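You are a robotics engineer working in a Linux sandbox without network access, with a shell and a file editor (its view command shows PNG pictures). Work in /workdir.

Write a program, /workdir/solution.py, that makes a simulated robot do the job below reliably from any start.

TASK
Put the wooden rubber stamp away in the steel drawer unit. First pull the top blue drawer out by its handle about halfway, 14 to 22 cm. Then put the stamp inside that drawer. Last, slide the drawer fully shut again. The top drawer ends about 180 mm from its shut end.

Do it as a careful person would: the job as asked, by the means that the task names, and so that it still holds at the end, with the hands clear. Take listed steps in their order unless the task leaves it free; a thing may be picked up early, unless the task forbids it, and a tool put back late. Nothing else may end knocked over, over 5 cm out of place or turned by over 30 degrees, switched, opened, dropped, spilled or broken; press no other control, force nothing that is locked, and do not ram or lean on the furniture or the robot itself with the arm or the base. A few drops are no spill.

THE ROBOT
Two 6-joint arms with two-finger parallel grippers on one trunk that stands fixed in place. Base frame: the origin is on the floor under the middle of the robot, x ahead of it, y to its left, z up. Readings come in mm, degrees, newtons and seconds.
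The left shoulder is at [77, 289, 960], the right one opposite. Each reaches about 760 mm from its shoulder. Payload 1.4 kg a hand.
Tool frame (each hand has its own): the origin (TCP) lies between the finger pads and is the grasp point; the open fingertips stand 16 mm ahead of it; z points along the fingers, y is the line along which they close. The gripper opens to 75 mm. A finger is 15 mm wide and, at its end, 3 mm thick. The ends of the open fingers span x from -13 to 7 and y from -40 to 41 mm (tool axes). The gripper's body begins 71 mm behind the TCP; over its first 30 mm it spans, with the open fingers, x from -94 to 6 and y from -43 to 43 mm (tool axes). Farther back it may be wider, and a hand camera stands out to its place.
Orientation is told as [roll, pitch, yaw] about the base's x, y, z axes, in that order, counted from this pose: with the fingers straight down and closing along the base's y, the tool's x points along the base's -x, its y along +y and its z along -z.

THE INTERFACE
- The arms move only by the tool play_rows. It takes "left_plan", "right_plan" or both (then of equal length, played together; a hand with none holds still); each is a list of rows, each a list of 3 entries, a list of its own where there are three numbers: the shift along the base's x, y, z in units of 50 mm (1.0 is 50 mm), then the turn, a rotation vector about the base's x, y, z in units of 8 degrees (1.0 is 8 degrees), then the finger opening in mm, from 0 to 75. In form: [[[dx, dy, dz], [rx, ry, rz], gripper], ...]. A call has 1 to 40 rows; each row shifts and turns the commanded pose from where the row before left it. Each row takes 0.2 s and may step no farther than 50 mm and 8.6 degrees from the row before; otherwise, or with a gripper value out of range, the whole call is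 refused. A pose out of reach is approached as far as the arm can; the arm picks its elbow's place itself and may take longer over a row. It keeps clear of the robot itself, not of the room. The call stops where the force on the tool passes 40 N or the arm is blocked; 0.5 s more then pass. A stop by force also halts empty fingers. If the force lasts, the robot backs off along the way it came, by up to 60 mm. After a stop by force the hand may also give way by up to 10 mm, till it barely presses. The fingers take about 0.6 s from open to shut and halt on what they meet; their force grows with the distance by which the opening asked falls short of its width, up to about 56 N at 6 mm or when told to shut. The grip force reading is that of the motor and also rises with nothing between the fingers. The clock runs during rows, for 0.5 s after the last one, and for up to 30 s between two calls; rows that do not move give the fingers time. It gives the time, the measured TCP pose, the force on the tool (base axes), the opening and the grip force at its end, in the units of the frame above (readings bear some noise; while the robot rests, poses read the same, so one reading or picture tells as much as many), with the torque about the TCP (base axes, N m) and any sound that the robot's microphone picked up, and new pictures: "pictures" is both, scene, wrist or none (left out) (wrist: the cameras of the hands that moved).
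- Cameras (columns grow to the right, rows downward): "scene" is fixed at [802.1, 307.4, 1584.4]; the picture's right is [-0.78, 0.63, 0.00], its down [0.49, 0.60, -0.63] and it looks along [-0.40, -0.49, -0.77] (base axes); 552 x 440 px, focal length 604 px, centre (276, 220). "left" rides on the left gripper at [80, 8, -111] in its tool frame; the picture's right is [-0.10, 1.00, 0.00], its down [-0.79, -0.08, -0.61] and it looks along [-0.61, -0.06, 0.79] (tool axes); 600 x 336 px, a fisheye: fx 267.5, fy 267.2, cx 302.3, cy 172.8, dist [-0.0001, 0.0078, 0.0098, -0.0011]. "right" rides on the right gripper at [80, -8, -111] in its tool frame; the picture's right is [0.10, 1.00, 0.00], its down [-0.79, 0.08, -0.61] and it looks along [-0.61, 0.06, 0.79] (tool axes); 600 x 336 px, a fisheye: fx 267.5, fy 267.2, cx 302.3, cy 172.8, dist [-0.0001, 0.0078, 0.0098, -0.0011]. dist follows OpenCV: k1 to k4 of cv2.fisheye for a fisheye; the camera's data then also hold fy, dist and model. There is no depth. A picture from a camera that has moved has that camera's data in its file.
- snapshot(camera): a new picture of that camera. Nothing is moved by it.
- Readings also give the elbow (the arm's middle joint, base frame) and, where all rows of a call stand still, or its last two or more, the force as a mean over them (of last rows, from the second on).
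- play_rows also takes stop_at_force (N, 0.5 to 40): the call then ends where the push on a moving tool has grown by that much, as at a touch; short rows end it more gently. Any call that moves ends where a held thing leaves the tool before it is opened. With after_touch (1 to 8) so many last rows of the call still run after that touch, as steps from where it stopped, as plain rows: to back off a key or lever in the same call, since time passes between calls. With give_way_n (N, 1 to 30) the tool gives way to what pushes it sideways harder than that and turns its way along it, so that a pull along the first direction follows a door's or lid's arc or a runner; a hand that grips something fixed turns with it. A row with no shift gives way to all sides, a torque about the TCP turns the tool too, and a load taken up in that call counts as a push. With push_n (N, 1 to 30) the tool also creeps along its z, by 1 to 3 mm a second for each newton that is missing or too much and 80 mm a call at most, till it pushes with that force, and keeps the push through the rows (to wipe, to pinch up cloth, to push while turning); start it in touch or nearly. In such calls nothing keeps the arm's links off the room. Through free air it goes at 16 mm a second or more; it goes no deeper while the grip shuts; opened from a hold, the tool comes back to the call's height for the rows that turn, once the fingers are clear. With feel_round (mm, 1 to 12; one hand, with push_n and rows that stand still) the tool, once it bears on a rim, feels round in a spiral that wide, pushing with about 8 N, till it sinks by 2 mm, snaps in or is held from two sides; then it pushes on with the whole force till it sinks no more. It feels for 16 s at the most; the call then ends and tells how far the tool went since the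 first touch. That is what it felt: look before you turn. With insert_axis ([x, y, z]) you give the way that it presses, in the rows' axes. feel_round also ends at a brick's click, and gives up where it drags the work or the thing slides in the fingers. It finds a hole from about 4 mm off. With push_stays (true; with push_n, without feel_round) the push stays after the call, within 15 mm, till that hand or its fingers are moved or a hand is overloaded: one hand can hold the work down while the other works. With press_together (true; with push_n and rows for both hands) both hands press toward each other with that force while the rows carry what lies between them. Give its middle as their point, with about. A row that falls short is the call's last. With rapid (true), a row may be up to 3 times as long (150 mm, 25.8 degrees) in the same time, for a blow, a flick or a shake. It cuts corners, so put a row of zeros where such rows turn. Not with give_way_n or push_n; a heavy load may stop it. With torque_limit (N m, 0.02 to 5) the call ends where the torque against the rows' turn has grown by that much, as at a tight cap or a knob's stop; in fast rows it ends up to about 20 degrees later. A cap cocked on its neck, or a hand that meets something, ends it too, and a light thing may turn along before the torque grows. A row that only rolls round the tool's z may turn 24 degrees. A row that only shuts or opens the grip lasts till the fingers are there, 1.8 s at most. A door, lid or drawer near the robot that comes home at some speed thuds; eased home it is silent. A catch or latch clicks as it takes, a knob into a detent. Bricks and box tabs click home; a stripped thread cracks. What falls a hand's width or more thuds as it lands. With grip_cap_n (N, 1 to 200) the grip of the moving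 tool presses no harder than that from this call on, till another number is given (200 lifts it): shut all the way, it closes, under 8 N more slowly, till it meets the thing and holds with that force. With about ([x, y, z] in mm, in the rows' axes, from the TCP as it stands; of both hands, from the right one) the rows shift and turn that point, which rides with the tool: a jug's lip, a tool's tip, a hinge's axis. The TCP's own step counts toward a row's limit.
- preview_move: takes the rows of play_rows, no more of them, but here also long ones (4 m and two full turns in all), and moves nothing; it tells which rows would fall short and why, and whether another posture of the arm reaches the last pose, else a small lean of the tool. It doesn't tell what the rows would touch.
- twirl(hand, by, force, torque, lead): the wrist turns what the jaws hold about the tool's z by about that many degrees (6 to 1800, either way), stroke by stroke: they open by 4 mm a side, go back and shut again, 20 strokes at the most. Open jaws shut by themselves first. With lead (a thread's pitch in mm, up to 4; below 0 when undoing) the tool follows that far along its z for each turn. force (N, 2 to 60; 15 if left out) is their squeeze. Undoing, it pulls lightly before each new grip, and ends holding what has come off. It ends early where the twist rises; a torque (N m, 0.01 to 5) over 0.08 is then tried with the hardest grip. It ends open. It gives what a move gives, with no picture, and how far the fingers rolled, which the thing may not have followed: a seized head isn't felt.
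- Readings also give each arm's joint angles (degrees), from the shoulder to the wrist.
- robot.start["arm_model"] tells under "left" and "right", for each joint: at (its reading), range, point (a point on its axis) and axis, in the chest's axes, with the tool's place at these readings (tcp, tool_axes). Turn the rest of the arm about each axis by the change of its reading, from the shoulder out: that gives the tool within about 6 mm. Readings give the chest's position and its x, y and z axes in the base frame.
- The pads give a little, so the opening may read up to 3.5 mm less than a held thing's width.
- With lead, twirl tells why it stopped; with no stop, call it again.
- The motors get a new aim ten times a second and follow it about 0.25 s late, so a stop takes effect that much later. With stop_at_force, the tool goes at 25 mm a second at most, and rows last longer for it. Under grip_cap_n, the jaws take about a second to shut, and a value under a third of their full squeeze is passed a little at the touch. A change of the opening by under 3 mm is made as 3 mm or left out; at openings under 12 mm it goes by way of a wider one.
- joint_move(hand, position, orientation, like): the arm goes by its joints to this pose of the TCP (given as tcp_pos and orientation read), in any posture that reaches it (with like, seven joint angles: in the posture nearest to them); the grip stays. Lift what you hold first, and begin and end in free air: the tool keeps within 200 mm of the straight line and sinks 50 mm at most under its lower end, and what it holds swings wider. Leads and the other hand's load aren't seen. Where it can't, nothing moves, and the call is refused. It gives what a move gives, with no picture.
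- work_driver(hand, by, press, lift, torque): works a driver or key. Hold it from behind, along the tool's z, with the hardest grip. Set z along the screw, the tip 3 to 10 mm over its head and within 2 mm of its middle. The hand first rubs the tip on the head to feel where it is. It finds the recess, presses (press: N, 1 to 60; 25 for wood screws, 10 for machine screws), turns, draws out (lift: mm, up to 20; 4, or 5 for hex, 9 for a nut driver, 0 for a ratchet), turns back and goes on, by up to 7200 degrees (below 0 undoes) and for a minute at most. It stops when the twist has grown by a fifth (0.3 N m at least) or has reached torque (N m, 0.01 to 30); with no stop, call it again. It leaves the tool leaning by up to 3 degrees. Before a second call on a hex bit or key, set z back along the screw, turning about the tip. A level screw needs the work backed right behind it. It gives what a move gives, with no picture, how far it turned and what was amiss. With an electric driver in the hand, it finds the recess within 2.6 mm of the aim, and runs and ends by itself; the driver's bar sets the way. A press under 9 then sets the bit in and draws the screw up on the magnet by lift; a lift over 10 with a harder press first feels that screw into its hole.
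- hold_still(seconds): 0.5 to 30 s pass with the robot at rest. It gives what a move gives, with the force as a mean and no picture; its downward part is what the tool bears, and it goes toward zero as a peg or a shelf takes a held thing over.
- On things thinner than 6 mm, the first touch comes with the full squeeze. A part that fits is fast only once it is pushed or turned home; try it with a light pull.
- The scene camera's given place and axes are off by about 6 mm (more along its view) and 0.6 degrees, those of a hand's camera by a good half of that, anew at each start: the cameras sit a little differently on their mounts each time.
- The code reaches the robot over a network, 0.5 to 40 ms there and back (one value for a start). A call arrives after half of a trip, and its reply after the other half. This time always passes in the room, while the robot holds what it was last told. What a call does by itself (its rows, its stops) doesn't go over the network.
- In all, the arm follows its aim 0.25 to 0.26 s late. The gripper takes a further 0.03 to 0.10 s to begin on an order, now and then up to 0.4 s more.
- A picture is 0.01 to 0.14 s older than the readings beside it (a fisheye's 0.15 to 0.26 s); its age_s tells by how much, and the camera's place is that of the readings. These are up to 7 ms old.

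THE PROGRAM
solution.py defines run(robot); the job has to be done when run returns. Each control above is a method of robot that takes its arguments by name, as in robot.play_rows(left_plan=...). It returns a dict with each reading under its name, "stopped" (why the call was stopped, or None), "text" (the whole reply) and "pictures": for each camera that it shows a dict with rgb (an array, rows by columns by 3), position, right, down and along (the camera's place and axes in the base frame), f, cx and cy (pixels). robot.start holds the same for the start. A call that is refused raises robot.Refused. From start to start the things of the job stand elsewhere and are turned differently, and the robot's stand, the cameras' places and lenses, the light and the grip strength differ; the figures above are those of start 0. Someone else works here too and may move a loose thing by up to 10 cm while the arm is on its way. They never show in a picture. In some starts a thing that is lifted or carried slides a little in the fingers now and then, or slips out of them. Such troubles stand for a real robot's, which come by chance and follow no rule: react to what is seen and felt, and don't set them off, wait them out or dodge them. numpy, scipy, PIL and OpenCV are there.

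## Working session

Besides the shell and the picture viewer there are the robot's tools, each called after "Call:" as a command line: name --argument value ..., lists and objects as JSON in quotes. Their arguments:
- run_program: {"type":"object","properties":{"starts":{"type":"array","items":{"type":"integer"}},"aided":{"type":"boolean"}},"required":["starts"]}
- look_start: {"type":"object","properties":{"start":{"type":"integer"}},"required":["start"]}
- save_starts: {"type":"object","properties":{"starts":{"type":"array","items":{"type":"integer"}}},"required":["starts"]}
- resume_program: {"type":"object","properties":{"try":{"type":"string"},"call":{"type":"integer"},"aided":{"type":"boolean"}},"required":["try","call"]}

Start 0 reads:
clock: 0.0
left_tcp_pos: [320.3, 92.5, 977.3]
left_orientation: [-0.7, -0.2, -0.1]
left_force: [0.2, -0.5, -0.1]
left_torque: [0.0, 0.01, -0.01]
left_width: 74.9
left_grip_force: 0.2
left_joint angles: [34.1, 20.8, 0.0, 80.5, 78.1, 89.5, 34.0]
left_elbow: [153.9, 236.1, 1207.0]
right_tcp_pos: [309.4, -244.9, 998.9]
right_orientation: [0.4, -0.2, -0.1]
right_force: [-0.6, -1.0, -0.5]
right_torque: [-0.01, 0.0, 0.01]
right_width: 74.9
right_grip_force: 0.0
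right_joint angles: [10.4, 5.5, 0.0, 94.5, 79.7, 89.6, 10.5]
right_elbow: [105.1, -291.9, 1222.9]
chest position: [-0.1, 0.0, 960.0]
chest axes: [[1.0, 0.0, 0.0], [0.0, 1.0, 0.0], [0.0, 0.0, 1.0]]
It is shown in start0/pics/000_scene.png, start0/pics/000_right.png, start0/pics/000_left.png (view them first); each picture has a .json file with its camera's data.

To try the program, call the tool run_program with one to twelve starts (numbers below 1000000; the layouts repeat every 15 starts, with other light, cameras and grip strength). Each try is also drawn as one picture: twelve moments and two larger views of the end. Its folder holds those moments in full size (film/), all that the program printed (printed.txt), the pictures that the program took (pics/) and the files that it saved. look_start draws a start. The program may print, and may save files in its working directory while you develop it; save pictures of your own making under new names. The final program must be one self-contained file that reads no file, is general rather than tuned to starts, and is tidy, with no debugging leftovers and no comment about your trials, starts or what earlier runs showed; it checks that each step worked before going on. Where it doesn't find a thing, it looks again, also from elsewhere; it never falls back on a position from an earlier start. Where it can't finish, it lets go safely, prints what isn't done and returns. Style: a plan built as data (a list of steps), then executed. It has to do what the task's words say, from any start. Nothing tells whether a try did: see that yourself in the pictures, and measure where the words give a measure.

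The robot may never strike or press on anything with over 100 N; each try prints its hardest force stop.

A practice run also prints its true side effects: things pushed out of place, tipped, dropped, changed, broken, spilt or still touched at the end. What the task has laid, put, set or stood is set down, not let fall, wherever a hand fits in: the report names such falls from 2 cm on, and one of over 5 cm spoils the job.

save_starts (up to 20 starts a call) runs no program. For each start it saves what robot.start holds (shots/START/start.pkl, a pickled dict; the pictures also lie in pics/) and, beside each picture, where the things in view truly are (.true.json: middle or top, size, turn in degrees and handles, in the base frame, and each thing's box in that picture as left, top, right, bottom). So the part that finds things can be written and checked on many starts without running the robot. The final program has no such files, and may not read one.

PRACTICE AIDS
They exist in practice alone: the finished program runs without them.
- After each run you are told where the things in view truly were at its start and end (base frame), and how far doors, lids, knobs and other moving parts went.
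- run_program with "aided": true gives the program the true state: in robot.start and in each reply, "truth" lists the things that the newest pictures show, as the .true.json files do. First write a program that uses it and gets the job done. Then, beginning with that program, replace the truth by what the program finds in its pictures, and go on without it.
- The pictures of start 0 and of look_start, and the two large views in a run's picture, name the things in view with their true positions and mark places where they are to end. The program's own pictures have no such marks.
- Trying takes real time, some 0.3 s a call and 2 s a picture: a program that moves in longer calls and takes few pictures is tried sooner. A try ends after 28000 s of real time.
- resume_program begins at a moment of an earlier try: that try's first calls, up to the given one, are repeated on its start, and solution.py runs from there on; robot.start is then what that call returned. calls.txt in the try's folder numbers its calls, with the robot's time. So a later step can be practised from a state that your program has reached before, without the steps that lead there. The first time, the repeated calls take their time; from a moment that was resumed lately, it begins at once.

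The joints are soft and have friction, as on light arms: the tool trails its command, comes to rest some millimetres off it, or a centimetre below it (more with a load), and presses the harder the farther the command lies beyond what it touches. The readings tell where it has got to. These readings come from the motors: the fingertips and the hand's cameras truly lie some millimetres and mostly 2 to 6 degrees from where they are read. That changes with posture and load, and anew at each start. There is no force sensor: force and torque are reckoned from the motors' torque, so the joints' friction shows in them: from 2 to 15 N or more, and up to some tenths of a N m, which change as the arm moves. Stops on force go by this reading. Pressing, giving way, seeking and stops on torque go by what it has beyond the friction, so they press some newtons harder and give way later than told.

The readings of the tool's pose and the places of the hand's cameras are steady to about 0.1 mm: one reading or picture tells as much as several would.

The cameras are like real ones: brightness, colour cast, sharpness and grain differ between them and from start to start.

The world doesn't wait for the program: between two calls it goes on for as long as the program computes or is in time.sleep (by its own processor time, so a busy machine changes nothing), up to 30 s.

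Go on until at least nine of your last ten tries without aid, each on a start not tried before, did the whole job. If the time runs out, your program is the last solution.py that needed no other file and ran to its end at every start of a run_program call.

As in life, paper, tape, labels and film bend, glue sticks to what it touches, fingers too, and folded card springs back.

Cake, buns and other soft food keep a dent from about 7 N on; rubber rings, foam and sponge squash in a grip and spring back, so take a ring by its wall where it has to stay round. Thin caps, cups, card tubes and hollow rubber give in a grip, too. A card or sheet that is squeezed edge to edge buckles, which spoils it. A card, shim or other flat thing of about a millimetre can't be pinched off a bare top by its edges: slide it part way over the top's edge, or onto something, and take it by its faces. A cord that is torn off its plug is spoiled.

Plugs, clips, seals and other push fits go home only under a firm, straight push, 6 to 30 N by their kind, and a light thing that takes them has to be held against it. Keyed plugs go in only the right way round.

```bash
cd /workdir; ls -laR . | head -60; cat start0/pics/*.json; nproc; python3 -c "import cv2, scipy, numpy; print(cv2.__version__, scipy.__version__, numpy.__version__)"
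```

```text
.:
total 16
drwxr-xr-x  4 agent agent 4096 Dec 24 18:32 .
drwxr-xr-x 22 root  root  4096 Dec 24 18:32 ..
drwxr-xr-x  2 agent agent 4096 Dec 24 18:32 pics
drwxr-xr-x  3 agent agent 4096 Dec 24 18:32 start0

./pics:
total 8
drwxr-xr-x 2 agent agent 4096 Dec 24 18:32 .
drwxr-xr-x 4 agent agent 4096 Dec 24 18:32 ..

./start0:
total 12
drwxr-xr-x 3 agent agent 4096 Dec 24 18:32 .
drwxr-xr-x 4 agent agent 4096 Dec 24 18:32 ..
drwxr-xr-x 2 agent agent 4096 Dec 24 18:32 pics

./start0/pics:
total 884
drwxr-xr-x 2 agent agent   4096 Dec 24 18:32 .
drwxr-xr-x 3 agent agent   4096 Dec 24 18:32 ..
-rw-r--r-- 1 agent agent    274 Jan  1  1970 000_left.json
-rw-r--r-- 1 agent agent 288146 Jan  1  1970 000_left.png
-rw-r--r-- 1 agent agent    274 Jan  1  1970 000_right.json
-rw-r--r-- 1 agent agent 291674 Jan  1  1970 000_right.png
-rw-r--r-- 1 agent agent    196 Jan  1  1970 000_scene.json
-rw-r--r-- 1 agent agent 297464 Jan  1  1970 000_scene.png
{"position": [239.3, 101.9, 1087.7], "right": [0.0975, 0.9952, -0.0117], "down": [0.7847, -0.0696, 0.616], "along": [0.6122, -0.0693, -0.7876], "f": 267.5, "cx": 302.3, "cy": 172.8, "fy": 267.2, "dist": [-0.0001, 0.0078, 0.0098, -0.0011], "model": "fisheye", "age_s": 0.169}{"position": [228.5, -253.9, 1108.3], "right": [-0.0979, 0.9951, 0.0082], "down": [0.7849, 0.0723, 0.6154], "along": [0.6118, 0.0667, -0.7882], "f": 267.5, "cx": 302.3, "cy": 172.8, "fy": 267.2, "dist": [-0.0001, 0.0078, 0.0098, -0.0011], "model": "fisheye", "age_s": 0.221}{"position": [802.1, 307.4, 1584.4], "right": [-0.7756, 0.6313, 0.0], "down": [0.4891, 0.6009, -0.6323], "along": [-0.3991, -0.4904, -0.7747], "f": 604.4, "cx": 276.0, "cy": 220.0, "age_s": 0.053}2
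4.12.0 1.16.1 2.3.5
```

View /workdir/start0/pics/000_scene.png

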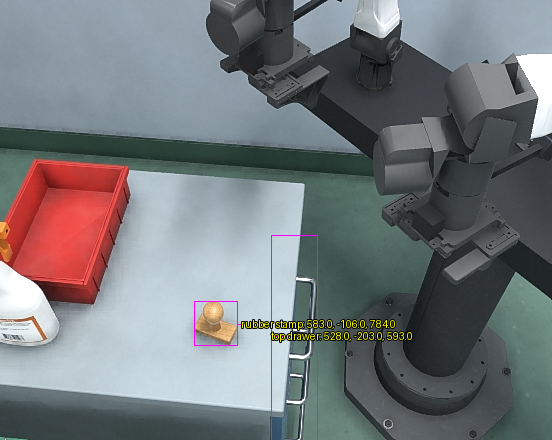

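View /workdir/start0/pics/000_right.png

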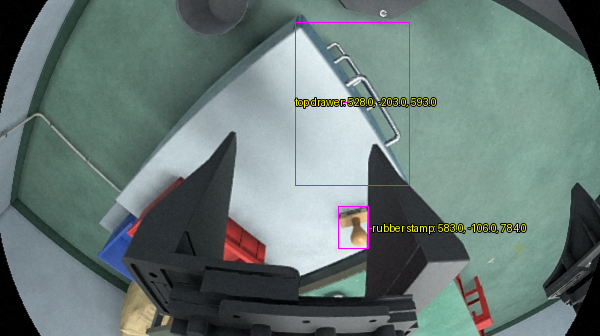

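View /workdir/start0/pics/000_left.png

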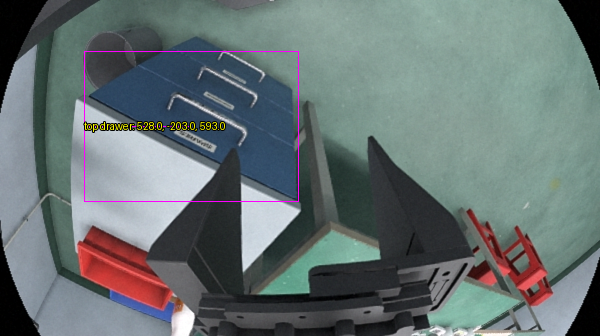

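Call:
save_starts --starts '[0,1,2,3,4,5,6,7,8,9,10,11,12,13,14,15,16,17,18,19]'

```text
shots/0: start.pkl, pics/000_scene.true.json, pics/000_right.true.json, pics/000_left.true.json
shots/1: start.pkl, pics/000_scene.true.json, pics/000_right.true.json, pics/000_left.true.json
shots/2: start.pkl, pics/000_scene.true.json, pics/000_right.true.json, pics/000_left.true.json
shots/3: start.pkl, pics/000_scene.true.json, pics/000_right.true.json, pics/000_left.true.json
shots/4: start.pkl, pics/000_scene.true.json, pics/000_right.true.json, pics/000_left.true.json
shots/5: start.pkl, pics/000_scene.true.json, pics/000_right.true.json, pics/000_left.true.json
shots/6: start.pkl, pics/000_scene.true.json, pics/000_right.true.json, pics/000_left.true.json
shots/7: start.pkl, pics/000_scene.true.json, pics/000_right.true.json, pics/000_left.true.json
shots/8: start.pkl, pics/000_scene.true.json, pics/000_right.true.json, pics/000_left.true.json
shots/9: start.pkl, pics/000_scene.true.json, pics/000_right.true.json, pics/000_left.true.json
shots/10: start.pkl, pics/000_scene.true.json, pics/000_right.true.json, pics/000_left.true.json
shots/11: start.pkl, pics/000_scene.true.json, pics/000_right.true.json, pics/000_left.true.json
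shots/12: start.pkl, pics/000_scene.true.json, pics/000_right.true.json, pics/000_left.true.json
shots/13: start.pkl, pics/000_scene.true.json, pics/000_right.true.json, pics/000_left.true.json
shots/14: start.pkl, pics/000_scene.true.json, pics/000_right.true.json, pics/000_left.true.json
shots/15: start.pkl, pics/000_scene.true.json, pics/000_right.true.json, pics/000_left.true.json
shots/16: start.pkl, pics/000_scene.true.json, pics/000_right.true.json, pics/000_left.true.json
shots/17: start.pkl, pics/000_scene.true.json, pics/000_right.true.json, pics/000_left.true.json
shots/18: start.pkl, pics/000_scene.true.json, pics/000_right.true.json, pics/000_left.true.json
shots/19: start.pkl, pics/000_scene.true.json, pics/000_right.true.json, pics/000_left.true.json
```

```bash
cd /workdir; ls shots/0 shots/0/pics; cat shots/0/pics/*.true.json; python3 -c "
import pickle
s=pickle.load(open('shots/0/start.pkl','rb'))
for k,v in s.items():
    if k=='pictures':
        for c,p in v.items(): print(c,{a:(b if a!='rgb' else b.shape) for a,b in p.items()})
    else: print(k,':',v)
"
```

```text
shots/0:
pics
start.pkl

shots/0/pics:
000_left.json
000_left.png
000_left.true.json
000_right.json
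000_right.png
000_right.true.json
000_scene.json
000_scene.png
000_scene.true.json
{"time_s": 0.0, "things": [{"name": "top drawer", "centre": [528.0, -203.0, 593.0], "handles": [[401.0, -76.0, 632.0]], "moves": "slides", "axis": [-0.71, 0.71, 0.0], "now": 0.0, "shut_open": [0.0, 360.0], "box": [84, 51, 298, 201]}, {"name": "rubber stamp", "centre": [583.0, -106.0, 784.0], "size": [62.0, 32.0, 78.0], "yaw": -62.0, "tilt": 0, "foot_top_z": [745.0, 823.0], "handles": [[583.0, -106.0, 806.0]]}]}{"time_s": 0.0, "things": [{"name": "top drawer", "centre": [528.0, -203.0, 593.0], "handles": [[401.0, -76.0, 632.0]], "moves": "slides", "axis": [-0.71, 0.71, 0.0], "now": 0.0, "shut_open": [0.0, 360.0], "box": [295, 22, 409, 185]}, {"name": "rubber stamp", "centre": [583.0, -106.0, 784.0], "size": [62.0, 32.0, 78.0], "yaw": -62.0, "tilt": 0, "foot_top_z": [745.0, 823.0], "handles": [[583.0, -106.0, 806.0]], "box": [338, 206, 368, 248]}]}{"time_s": 0.0, "things": [{"name": "top drawer", "centre": [528.0, -203.0, 593.0], "handles": [[401.0, -76.0, 632.0]], "moves": "slides", "axis": [-0.71, 0.71, 0.0], "now": 0.0, "shut_open": [0.0, 360.0], "box": [271, 235, 317, 440]}, {"name": "rubber stamp", "centre": [583.0, -106.0, 784.0], "size": [62.0, 32.0, 78.0], "yaw": -62.0, "tilt": 0, "foot_top_z": [745.0, 823.0], "handles": [[583.0, -106.0, 806.0]], "box": [194, 301, 237, 345]}]}stopped : None
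text : clock: 0.0
left_tcp_pos: [320.3, 92.5, 977.3]
left_orientation: [-0.7, -0.2, -0.1]
left_force: [0.2, -0.5, -0.1]
left_torque: [0.0, 0.01, -0.01]
left_width: 74.9
left_grip_force: 0.2
left_joint angles: [34.1, 20.8, 0.0, 80.5, 78.1, 89.5, 34.0]
left_elbow: [153.9, 236.1, 1207.0]
right_tcp_pos: [309.4, -244.9, 998.9]
right_orientation: [0.4, -0.2, -0.1]
right_force: [-0.6, -1.0, -0.5]
right_torque: [-0.01, 0.0, 0.01]
right_width: 74.9
right_grip_force: 0.0
right_joint angles: [10.4, 5.5, 0.0, 94.5, 79.7, 89.6, 10.5]
right_elbow: [105.1, -291.9, 1222.9]
chest position: [-0.1, 0.0, 960.0]
chest axes: [[1.0, 0.0, 0.0], [0.0, 1.0, 0.0], [0.0, 0.0, 1.0]]
clock : 0.0
left_tcp_pos : [320.3, 92.5, 977.3]
left_orientation : [-0.7, -0.2, -0.1]
left_force : [0.2, -0.5, -0.1]
left_torque : [0.0, 0.01, -0.01]
left_width : 74.9
left_grip_force : 0.2
left_joint angles : [34.1, 20.8, 0.0, 80.5, 78.1, 89.5, 34.0]
left_elbow : [153.9, 236.1, 1207.0]
right_tcp_pos : [309.4, -244.9, 998.9]
right_orientation : [0.4, -0.2, -0.1]
right_force : [-0.6, -1.0, -0.5]
right_torque : [-0.01, 0.0, 0.01]
right_width : 74.9
right_grip_force : 0.0
right_joint angles : [10.4, 5.5, 0.0, 94.5, 79.7, 89.6, 10.5]
right_elbow : [105.1, -291.9, 1222.9]
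chest position : [-0.1, 0.0, 960.0]
chest axes : [[1.0, 0.0, 0.0], [0.0, 1.0, 0.0], [0.0, 0.0, 1.0]]
scene {'position': array([ 802.1,  307.4, 1584.4]), 'right': array([-0.7756,  0.6313,  0.    ]), 'down': array([ 0.4891,  0.6009, -0.6323]), 'along': array([-0.3991, -0.4904, -0.7747]), 'f': 604.4, 'cx': 276.0, 'cy': 220.0, 'age_s': 0.053, 'rgb': (440, 552, 3)}
right {'position': array([ 228.5, -253.9, 1108.3]), 'right': array([-0.0979,  0.9951,  0.0082]), 'down': array([0.7849, 0.0723, 0.6154]), 'along': array([ 0.6118,  0.0667, -0.7882]), 'f': 267.5, 'cx': 302.3, 'cy': 172.8, 'fy': 267.2, 'dist': array([-0.0001,  0.0078,  0.0098, -0.0011]), 'model': 'fisheye', 'age_s': 0.221, 'rgb': (336, 600, 3)}
left {'position': array([ 239.3,  101.9, 1087.7]), 'right': array([ 0.0975,  0.9952, -0.0117]), 'down': array([ 0.7847, -0.0696,  0.616 ]), 'along': array([ 0.6122, -0.0693, -0.7876]), 'f': 267.5, 'cx': 302.3, 'cy': 172.8, 'fy': 267.2, 'dist': array([-0.0001,  0.0078,  0.0098, -0.0011]), 'model': 'fisheye', 'age_s': 0.169, 'rgb': (336, 600, 3)}
arm_model : {'left': {'at': [34.08, 20.78, 0.0, 80.48, 78.12, 89.52, 33.97], 'range': [[-148.0, 173.0], [-88.0, 118.0], [0.0, 0.0], [2.0, 175.0], [-88.0, 88.0], [2.0, 178.0], [-118.0, 118.0]], 'point': [[60.0, 300.0, -40.9], [76.6, 288.8, 0.0], [76.6, 288.8, 0.0], [154.1, 236.3, 246.8], [362.9, 95.1, 257.8], [396.3, 72.5, 184.2], [363.7, 94.2, 148.5]], 'axis': [[0.0, 0.0, -1.0], [0.5603, 0.8283, 0.0], [0.0, 0.0, 0.0], [0.5603, 0.8283, 0.0], [0.5603, 0.8283, 0.0], [0.8282, -0.5603, 0.0107], [-0.0042, 0.0129, 0.9999]], 'slides': [False, False, False, False, False, False, False], 'tcp': [320.2, 92.6, 17.3], 'tool_axes': [[-1.0, 0.0019, -0.0043], [0.002, 0.9999, -0.0129], [0.0042, -0.0129, -0.9999]]}, 'right': {'at': [10.41, 5.54, 0.0, 94.46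, 79.69, 89.61, 10.48], 'range': [[-148.0, 173.0], [-88.0, 118.0], [0.0, 0.0], [2.0, 175.0], [-88.0, 88.0], [2.0, 178.0], [-118.0, 118.0]], 'point': [[60.0, -300.0, -40.9], [79.7, -296.4, 0.0], [79.7, -296.4, 0.0], [104.7, -291.8, 262.8], [352.3, -246.3, 279.3], [391.5, -239.1, 205.5], [352.8, -246.0, 170.0]], 'axis': [[0.0, 0.0, 1.0], [-0.1807, 0.9835, 0.0], [0.0, 0.0, 0.0], [-0.1807, 0.9835, 0.0], [-0.1807, 0.9835, 0.0], [-0.9835, -0.1807, -0.0054], [0.0041, 0.0077, -1.0]], 'slides': [False, False, False, False, False, False, False], 'tcp': [309.4, -244.9, 38.8], 'tool_axes': [[-1.0, 0.0013, -0.0041], [0.0013, 1.0, 0.0077], [0.0041, 0.0077, -1.0]]}}
```

```bash
cd /workdir; cat > tab.py <<'E'
import pickle,json,sys,numpy as np
for i in range(20):
    s=pickle.load(open(f'shots/{i}/start.pkl','rb'))
    T={}
    for c in ['scene','left','right']:
        for t in json.load(open(f'shots/{i}/pics/000_{c}.true.json'))['things']:
            T[t['name']]=t
    d=T.get('top drawer');st=T.get('rubber stamp')
    print(i,'D',d['centre'],d['handles'],d['axis'],d['now'],d['shut_open'],'| S',st['centre'],st['size'],st['yaw'],st['foot_top_z'],st['handles'][0][2], [k for k in T if k not in('top drawer','rubber stamp')])
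    print('    ',s['left_tcp_pos'],s['right_tcp_pos'],s['chest position'],s['pictures']['scene']['position'],s['pictures']['scene']['along'],s['pictures']['scene']['f'],s['pictures']['scene']['rgb'].shape, s['pictures']['left']['f'])
E
python3 tab.py
cat > mont.py <<'E'
import pickle,sys,numpy as np,cv2
def mont(ims,n):
    h=max(i.shape[0] for i in ims);w=max(i.shape[1] for i in ims)
    rows=(len(ims)+n-1)//n
    M=np.zeros((rows*h,n*w,3),np.uint8)
    for k,i in enumerate(ims):
        M[k//n*h:k//n*h+i.shape[0],k%n*w:k%n*w+i.shape[1]]=i
    return M
if __name__=='__main__':
  for c in ['scene','left','right']:
    ims=[]
    for i in range(15):
        s=pickle.load(open(f'shots/{i}/start.pkl','rb'))
        im=s['pictures'][c]['rgb'][:,:,::-1].copy()
        cv2.putText(im,str(i),(5,25),0,0.9,(0,255,255),2)
        ims.append(im)
    cv2.imwrite(f'm_{c}_a.png',mont(ims[:9],3));cv2.imwrite(f'm_{c}_b.png',mont(ims[9:],3))
E
python3 mont.py
```

```text
0 D [528.0, -203.0, 593.0] [[401.0, -76.0, 632.0]] [-0.71, 0.71, 0.0] 0.0 [0.0, 360.0] | S [583.0, -106.0, 784.0] [62.0, 32.0, 78.0] -62.0 [745.0, 823.0] 806.0 []
     [320.3, 92.5, 977.3] [309.4, -244.9, 998.9] [-0.1, 0.0, 960.0] [ 802.1  307.4 1584.4] [-0.3991 -0.4904 -0.7747] 604.4 (440, 552, 3) 267.5
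1 D [617.0, 30.0, 593.0] [[437.0, 30.0, 632.0]] [-1.0, 0.0, 0.0] 0.0 [0.0, 360.0] | S [584.0, -84.0, 784.0] [62.0, 32.0, 78.0] 114.0 [745.0, 823.0] 806.0 ['spray bottle trigger', 'spray bottle', 'red reject tray']
     [371.2, 137.6, 910.5] [299.2, -148.0, 1002.7] [0.0, -0.1, 959.9] [ 844.1 -618.  1405.5] [-0.3883  0.6923 -0.6082] 604.4 (440, 552, 3) 267.5
2 D [556.0, 104.0, 593.0] [[429.0, -23.0, 632.0]] [-0.71, -0.71, 0.0] 0.0 [0.0, 360.0] | S [621.0, 198.0, 784.0] [62.0, 32.0, 78.0] -60.0 [745.0, 823.0] 806.0 ['spray bottle trigger', 'kitchen scale tare button', 'spray bottle']
     [352.1, 179.9, 962.2] [316.7, -101.4, 939.8] [0.1, -0.2, 960.0] [ 610.3 -866.2 1767.5] [-0.1503  0.6876 -0.7104] 604.4 (440, 552, 3) 267.5
3 D [528.0, -203.0, 593.0] [[401.0, -76.0, 632.0]] [-0.71, 0.71, 0.0] 0.0 [0.0, 360.0] | S [456.0, -364.0, 784.0] [62.0, 32.0, 78.0] 73.0 [745.0, 823.0] 806.0 ['red reject tray', 'spray bottle trigger']
     [272.1, 15.5, 957.7] [273.6, -283.3, 974.1] [0.1, 0.1, 959.9] [ 825.   662.7 1759.5] [-0.355  -0.6273 -0.6931] 604.4 (440, 552, 3) 267.5
4 D [280.0, -417.0, 593.0] [[280.0, -237.0, 632.0]] [0.0, 1.0, 0.0] 0.0 [0.0, 360.0] | S [316.0, -353.0, 784.0] [62.0, 32.0, 78.0] -91.0 [745.0, 823.0] 806.0 ['spray bottle trigger', 'red reject tray', 'spray bottle']
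     [266.7, -51.0, 940.6] [239.1, -362.8, 908.4] [-0.0, 0.2, 959.9] [ 724.6  686.3 1565. ] [-0.4037 -0.7019 -0.5868] 604.4 (440, 552, 3) 267.5
5 D [528.0, -61.0, 593.0] [[401.0, 66.0, 632.0]] [-0.71, 0.71, 0.0] 0.0 [0.0, 360.0] | S [501.0, -57.0, 784.0] [62.0, 32.0, 78.0] 165.0 [745.0, 823.0] 806.0 ['red reject tray']
     [376.9, 213.2, 910.0] [310.0, -123.8, 970.8] [-0.1, -0.1, 959.9] [1195.2  286.6 1281.8] [-0.8507 -0.2994 -0.432 ] 604.4 (440, 552, 3) 267.5
6 D [567.0, 80.0, 593.0] [[387.0, 80.0, 632.0]] [-1.0, 0.0, 0.0] 0.0 [0.0, 360.0] | S [491.0, -40.0, 784.0] [62.0, 32.0, 78.0] 155.0 [745.0, 823.0] 806.0 ['spray bottle trigger', 'spray bottle', 'red reject tray']
     [359.0, 162.1, 950.5] [262.2, -71.5, 1010.3] [-0.1, -0.1, 960.0] [ 382.2 -689.4 1398.3] [ 0.0171  0.823  -0.5678] 604.4 (440, 552, 3) 267.5
7 D [563.0, -167.0, 593.0] [[436.0, -40.0, 632.0]] [-0.71, 0.71, 0.0] 0.0 [0.0, 360.0] | S [485.0, -170.0, 784.0] [62.0, 32.0, 78.0] 28.0 [745.0, 823.0] 806.0 []
     [269.2, 52.5, 958.5] [229.2, -495.3, 972.8] [-0.0, 0.1, 960.1] [ 436.5  652.9 1252. ] [-0.053  -0.8628 -0.5027] 593.1 (440, 552, 3) 267.5
8 D [528.0, -203.0, 593.0] [[401.0, -76.0, 632.0]] [-0.71, 0.71, 0.0] 0.0 [0.0, 360.0] | S [619.0, -179.0, 784.0] [62.0, 32.0, 78.0] 143.0 [745.0, 823.0] 806.0 []
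     [270.6, 30.3, 957.3] [337.4, -204.4, 960.1] [-0.0, 0.1, 959.9] [-118.6 -553.3 1454.5] [ 0.5612  0.4882 -0.6683] 604.4 (440, 552, 3) 267.5
9 D [563.0, -97.0, 593.0] [[436.0, 30.0, 632.0]] [-0.71, 0.71, 0.0] 0.0 [0.0, 360.0] | S [586.0, -229.0, 784.0] [62.0, 32.0, 78.0] 77.0 [745.0, 823.0] 806.0 []
     [264.8, 71.9, 996.7] [298.6, -149.6, 998.7] [0.2, 0.2, 960.0] [ 372.3  763.8 1359.3] [ 0.0185 -0.8329 -0.5531] 604.4 (440, 552, 3) 267.5
10 D [528.0, -132.0, 593.0] [[401.0, -5.0, 632.0]] [-0.71, 0.71, 0.0] 0.0 [0.0, 360.0] | S [381.0, -121.0, 784.0] [62.0, 32.0, 78.0] -124.0 [745.0, 823.0] 806.0 ['red reject tray', 'spray bottle trigger']
     [328.1, 62.4, 911.2] [333.6, -211.9, 929.8] [-0.0, -0.0, 960.0] [1020.3   20.1 1515.8] [-0.7168 -0.1165 -0.6875] 604.4 (440, 552, 3) 267.5
11 D [280.0, -467.0, 593.0] [[280.0, -287.0, 632.0]] [0.0, 1.0, 0.0] 0.0 [0.0, 360.0] | S [282.0, -448.0, 784.0] [62.0, 32.0, 78.0] -4.0 [745.0, 823.0] 806.0 ['spray bottle trigger', 'red reject tray', 'spray bottle']
     [273.5, -5.3, 910.9] [268.6, -347.3, 979.6] [0.1, 0.0, 960.1] [ 708.7  269.2 1429.4] [-0.5222 -0.5664 -0.6376] 604.4 (440, 552, 3) 267.5
12 D [493.0, -167.0, 593.0] [[366.0, -40.0, 632.0]] [-0.71, 0.71, 0.0] 0.0 [0.0, 360.0] | S [349.0, -171.0, 784.0] [62.0, 32.0, 78.0] -17.0 [745.0, 823.0] 806.0 ['red reject tray', 'spray bottle trigger']
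     [268.9, 42.8, 960.1] [301.9, -252.9, 963.8] [0.0, 0.0, 960.0] [ 494.5  759.6 1272.2] [-0.1722 -0.8703 -0.4614] 604.4 (440, 552, 3) 267.5
13 D [617.0, -70.0, 593.0] [[437.0, -70.0, 632.0]] [-1.0, 0.0, 0.0] 0.0 [0.0, 360.0] | S [621.0, -100.0, 784.0] [62.0, 32.0, 78.0] -95.0 [745.0, 823.0] 806.0 []
     [282.8, 428.5, 991.4] [318.2, -232.6, 991.9] [-0.0, 0.0, 959.9] [1054.3 -221.7 1588.3] [-0.6063  0.1727 -0.7763] 604.4 (440, 552, 3) 267.5
14 D [563.0, -167.0, 593.0] [[436.0, -40.0, 632.0]] [-0.71, 0.71, 0.0] 0.0 [0.0, 360.0] | S [634.0, -151.0, 784.0] [62.0, 32.0, 78.0] 86.0 [745.0, 823.0] 806.0 []
     [326.0, 78.4, 910.2] [317.9, -232.2, 945.8] [-0.1, -0.1, 960.0] [ 917.4  554.3 1343.8] [-0.4983 -0.6858 -0.5305] 604.4 (440, 552, 3) 267.5
15 D [528.0, -203.0, 593.0] [[401.0, -76.0, 632.0]] [-0.71, 0.71, 0.0] 0.0 [0.0, 360.0] | S [583.0, -106.0, 784.0] [62.0, 32.0, 78.0] -62.0 [745.0, 823.0] 806.0 ['red reject tray']
     [267.5, 51.6, 973.6] [324.5, -224.7, 974.8] [0.1, 0.0, 960.1] [ 649.   708.3 1285.1] [-0.2808 -0.8399 -0.4644] 604.4 (440, 552, 3) 267.5
16 D [617.0, 30.0, 593.0] [[437.0, 30.0, 632.0]] [-1.0, 0.0, 0.0] 0.0 [0.0, 360.0] | S [584.0, -84.0, 784.0] [62.0, 32.0, 78.0] 114.0 [745.0, 823.0] 806.0 ['spray bottle trigger']
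     [316.7, 107.9, 975.8] [398.4, -212.7, 909.9] [0.0, -0.1, 960.0] [ 930.2 -404.1 1525.2] [-0.4836  0.4636 -0.7424] 604.4 (440, 552, 3) 267.5
17 D [556.0, 104.0, 593.0] [[429.0, -23.0, 632.0]] [-0.71, -0.71, 0.0] 0.0 [0.0, 360.0] | S [621.0, 198.0, 784.0] [62.0, 32.0, 78.0] -60.0 [745.0, 823.0] 806.0 ['kitchen scale tare button', 'spray bottle trigger', 'spray bottle', 'kitchen scale', 'red reject tray']
     [363.0, 237.4, 949.9] [310.9, -117.9, 996.2] [-0.1, -0.1, 960.1] [   72.8 -1009.   1550.7] [ 0.2411  0.8005 -0.5488] 604.4 (440, 552, 3) 267.5
18 D [528.0, -203.0, 593.0] [[401.0, -76.0, 632.0]] [-0.71, 0.71, 0.0] 0.0 [0.0, 360.0] | S [456.0, -364.0, 784.0] [62.0, 32.0, 78.0] 73.0 [745.0, 823.0] 806.0 ['red reject tray', 'spray bottle trigger']
     [274.1, -10.1, 911.0] [308.3, -335.4, 976.2] [-0.1, 0.1, 959.9] [ 769.3  333.4 1556.7] [-0.4303 -0.5261 -0.7335] 604.4 (440, 552, 3) 267.5
19 D [280.0, -417.0, 593.0] [[280.0, -237.0, 632.0]] [0.0, 1.0, 0.0] 0.0 [0.0, 360.0] | S [316.0, -353.0, 784.0] [62.0, 32.0, 78.0] -91.0 [745.0, 823.0] 806.0 ['spray bottle trigger', 'spray bottle', 'red reject tray']
     [268.7, -48.3, 932.2] [265.2, -376.4, 1015.3] [-0.0, -0.2, 960.3] [ 534.1  451.1 1368.8] [-0.3492 -0.6866 -0.6377] 604.4 (440, 552, 3) 267.5
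```

View /workdir/m_scene_a.png

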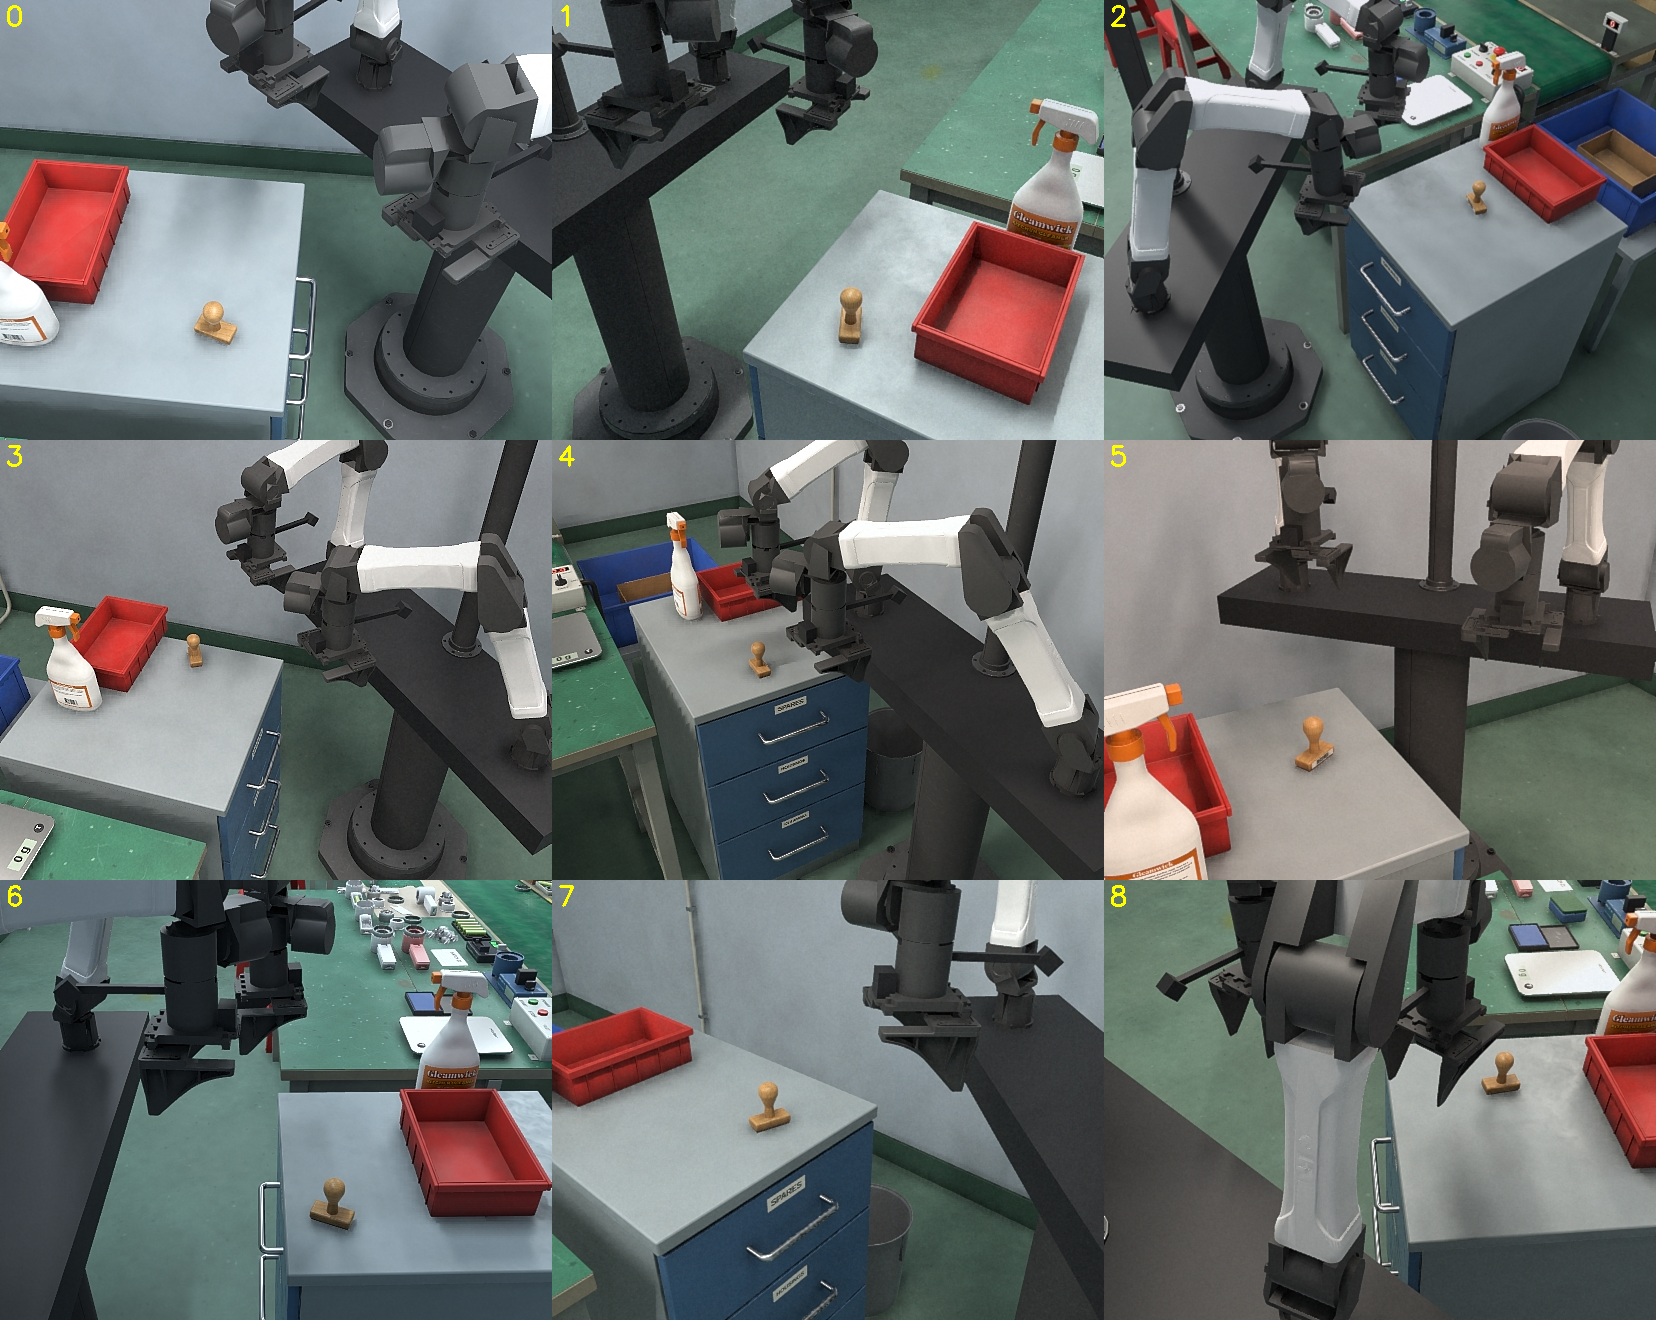

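View /workdir/m_scene_b.png

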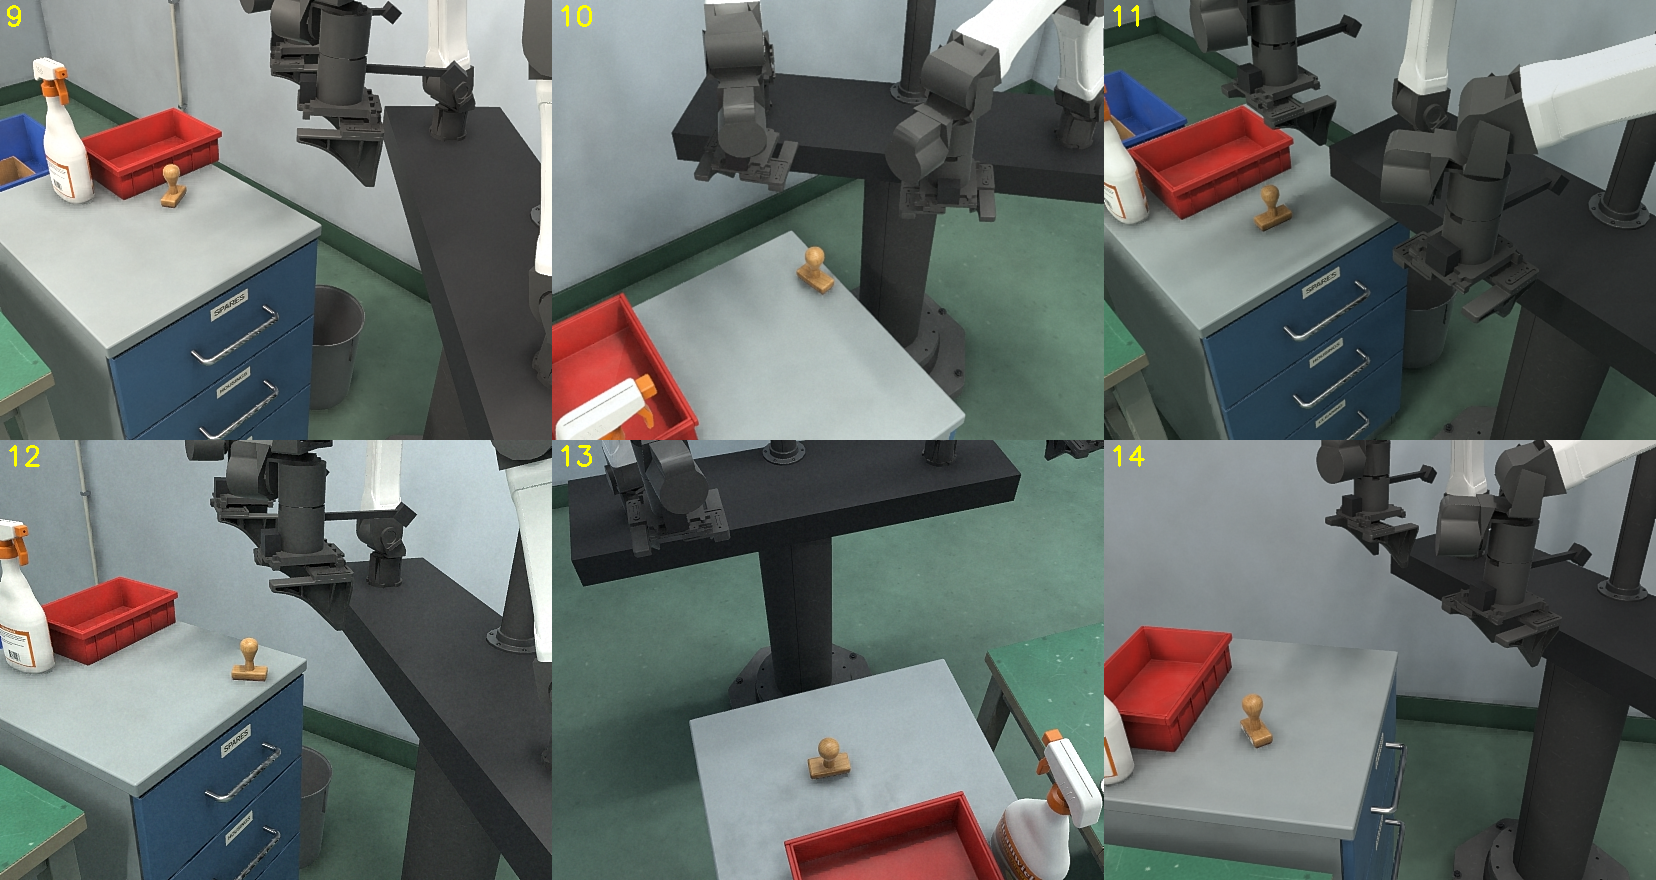

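View /workdir/m_left_a.png

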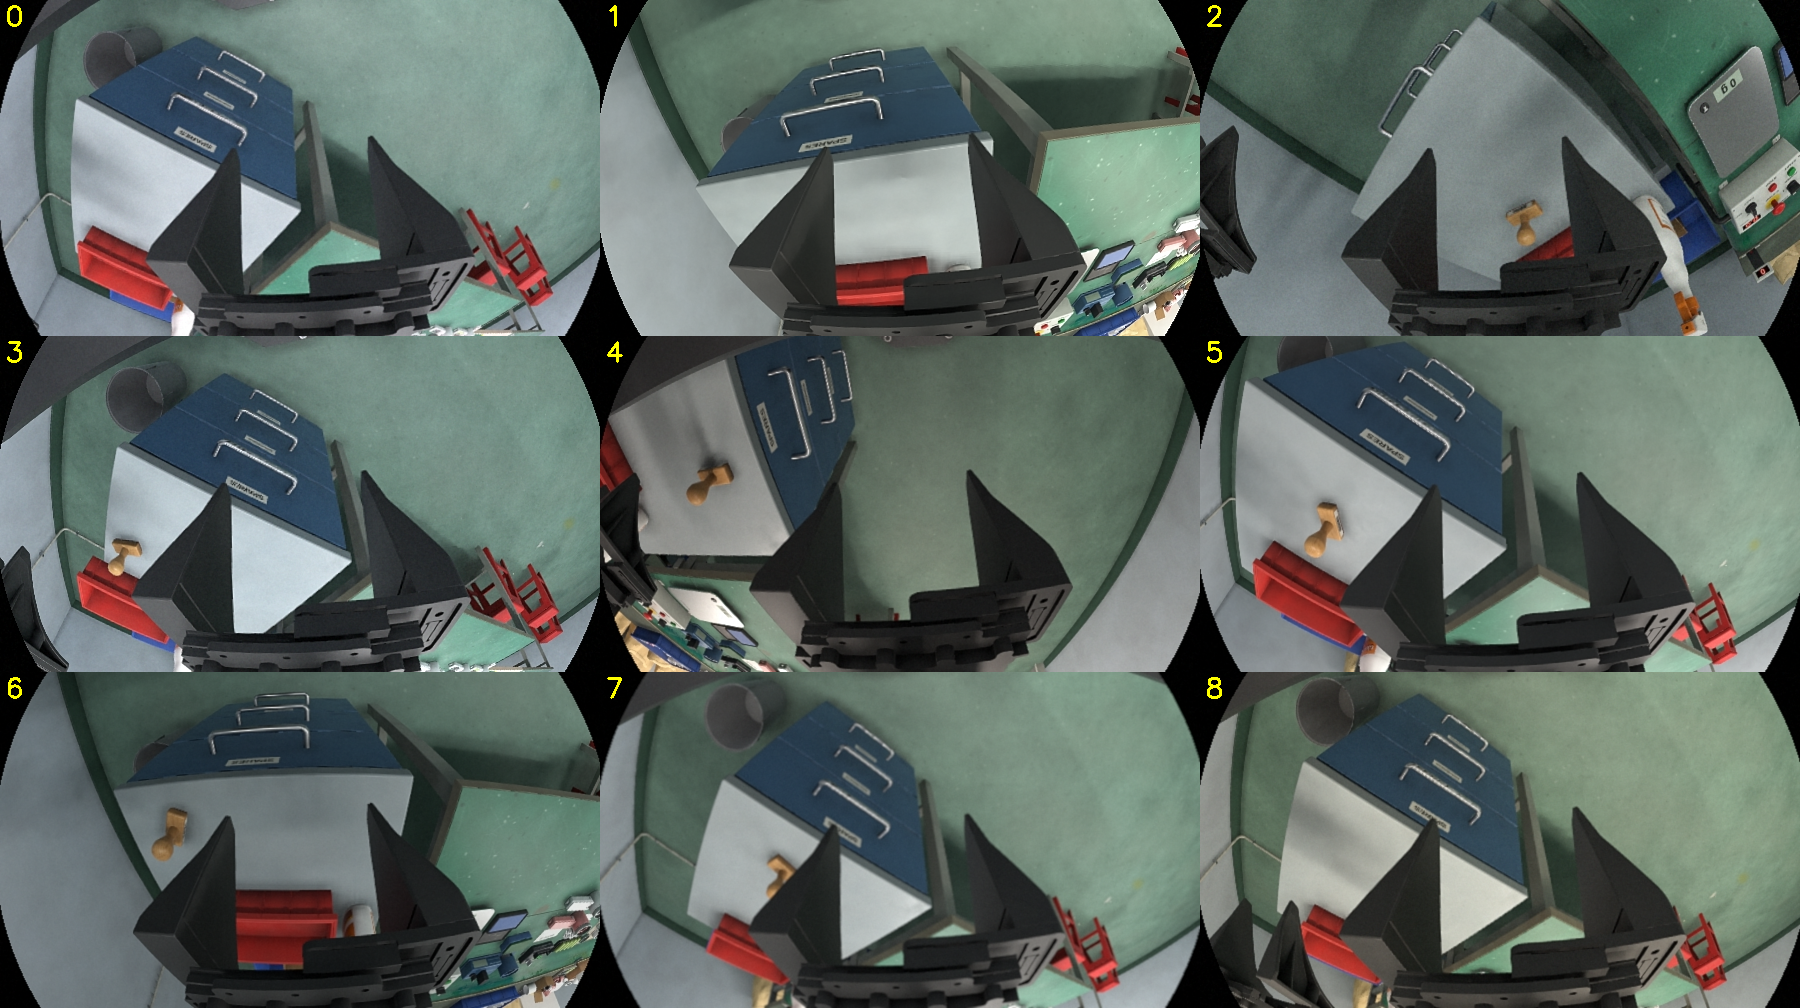

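View /workdir/m_right_a.png

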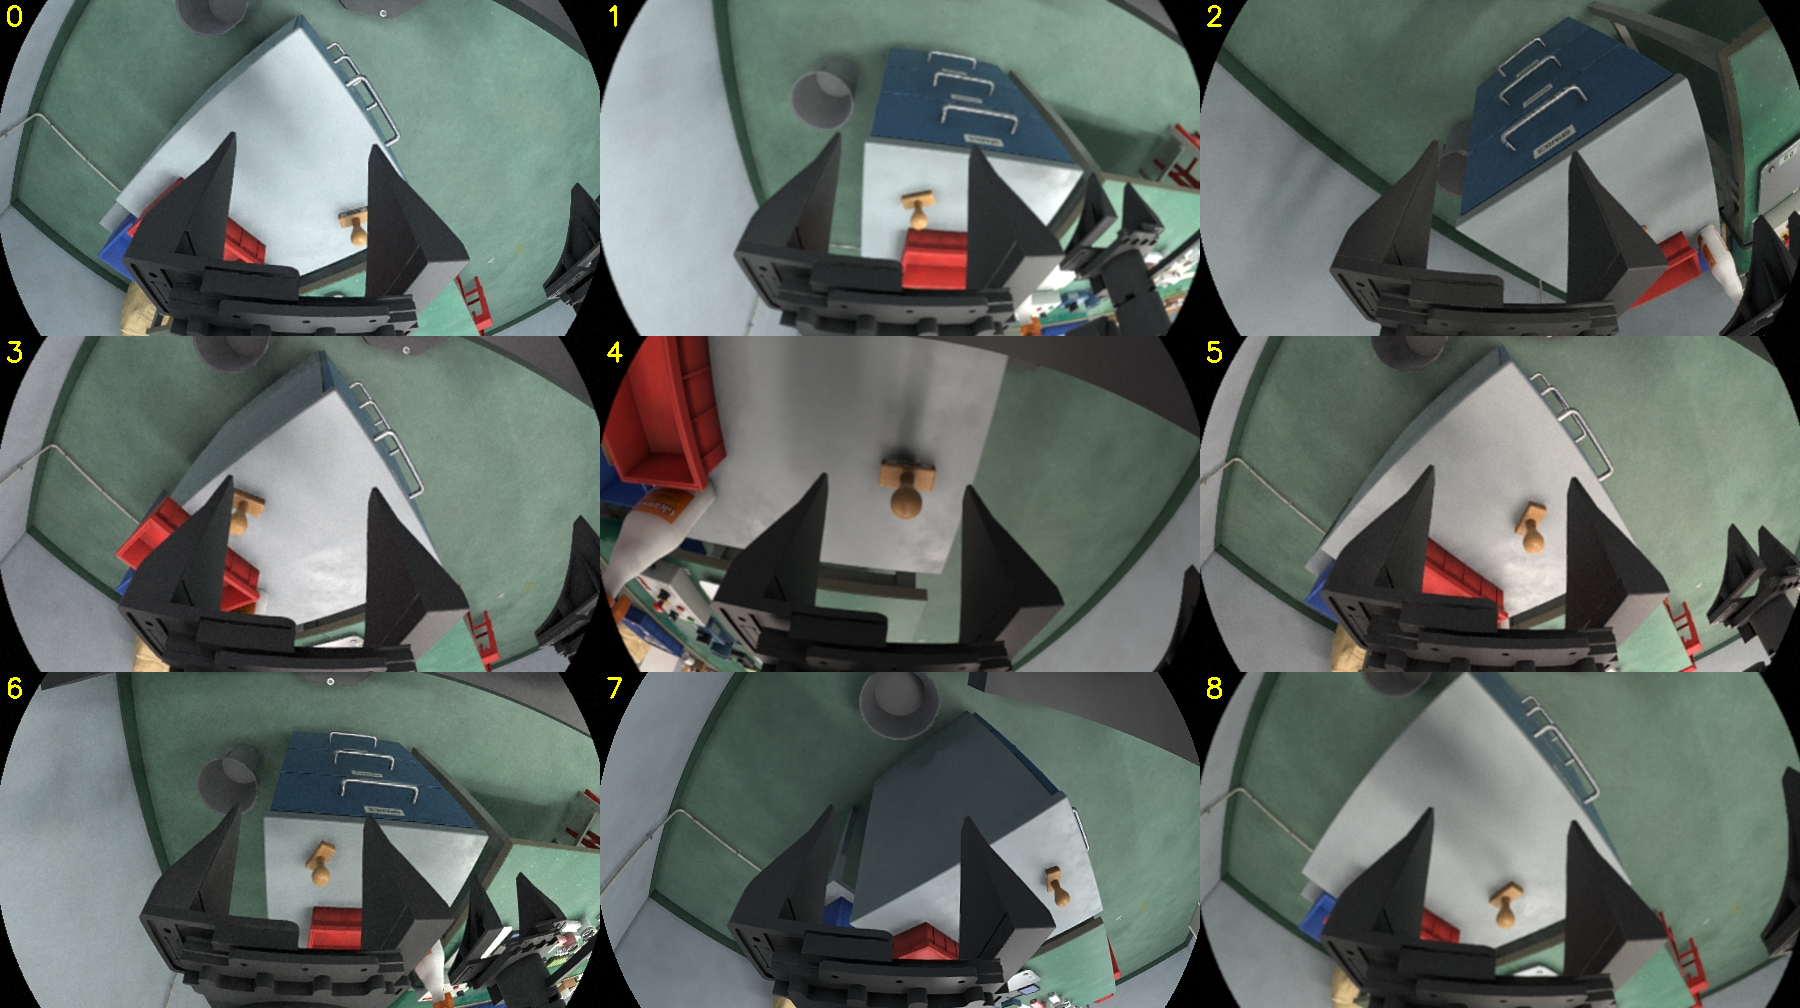

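```bash
cd /workdir; cat > common.py <<'E'
import pickle,json,numpy as np,cv2
from mont import mont
def load(i):
    s=pickle.load(open(f'shots/{i}/start.pkl','rb'))
    T={}
    for c in ['scene','left','right']:
        for t in json.load(open(f'shots/{i}/pics/000_{c}.true.json'))['things']:
            T[t['name']]=t
    return s,T
def cabframe(T):
    d=T['top drawer'];u=np.array(d['axis'],float);u/=np.linalg.norm(u)
    h=np.array(d['handles'][0],float)-u*d['now'];z=np.array([0,0,1.])
    R=np.stack([u,np.cross(z,u),z],1)
    return R,np.array([h[0],h[1],0])
def proj(p,P):
    R=np.stack([p['right'],p['down'],p['along']])
    Q=(P-np.array(p['position']))@R.T
    if p.get('model')=='fisheye':
        r=np.hypot(Q[...,0],Q[...,1])+1e-9;th=np.arctan2(r,Q[...,2]);k=p['dist']
        td=th*(1+k[0]*th**2+k[1]*th**4+k[2]*th**6+k[3]*th**8)
        return np.stack([p['cx']+p['f']*td*Q[...,0]/r,p['cy']+p['fy']*td*Q[...,1]/r],-1)
    return np.stack([p['cx']+p['f']*Q[...,0]/Q[...,2],p['cy']+p['f']*Q[...,1]/Q[...,2]],-1)
def rect(p,P):
    uv=proj(p,P).astype(np.float32)
    return cv2.remap(np.ascontiguousarray(p['rgb'][:,:,::-1]),uv[...,0],uv[...,1],cv2.INTER_CUBIC)
E
cat > r1.py <<'E'
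from common import *
ims=[]
for i in [2,3,4,9,11,12,17,19]:
    s,T=load(i);R,o=cabframe(T)
    us=np.arange(-650,100,1.5);vs=np.arange(-300,300,1.5)
    U,V=np.meshgrid(us,vs,indexing='ij')
    P=np.stack([U,V,0*U+745],-1)@R.T+o
    im=rect(s['pictures']['scene'],P)
    for u in range(-600,100,100): cv2.line(im,(0,int((u+650)/1.5)),(400,int((u+650)/1.5)),(0,255,255),1)
    for v in range(-200,300,100): cv2.line(im,(int((v+300)/1.5),0),(int((v+300)/1.5),500),(0,255,255),1)
    ims.append(im)
cv2.imwrite('t.png',mont(ims,4))
E
python3 r1.py
```

```text
(no output)
```

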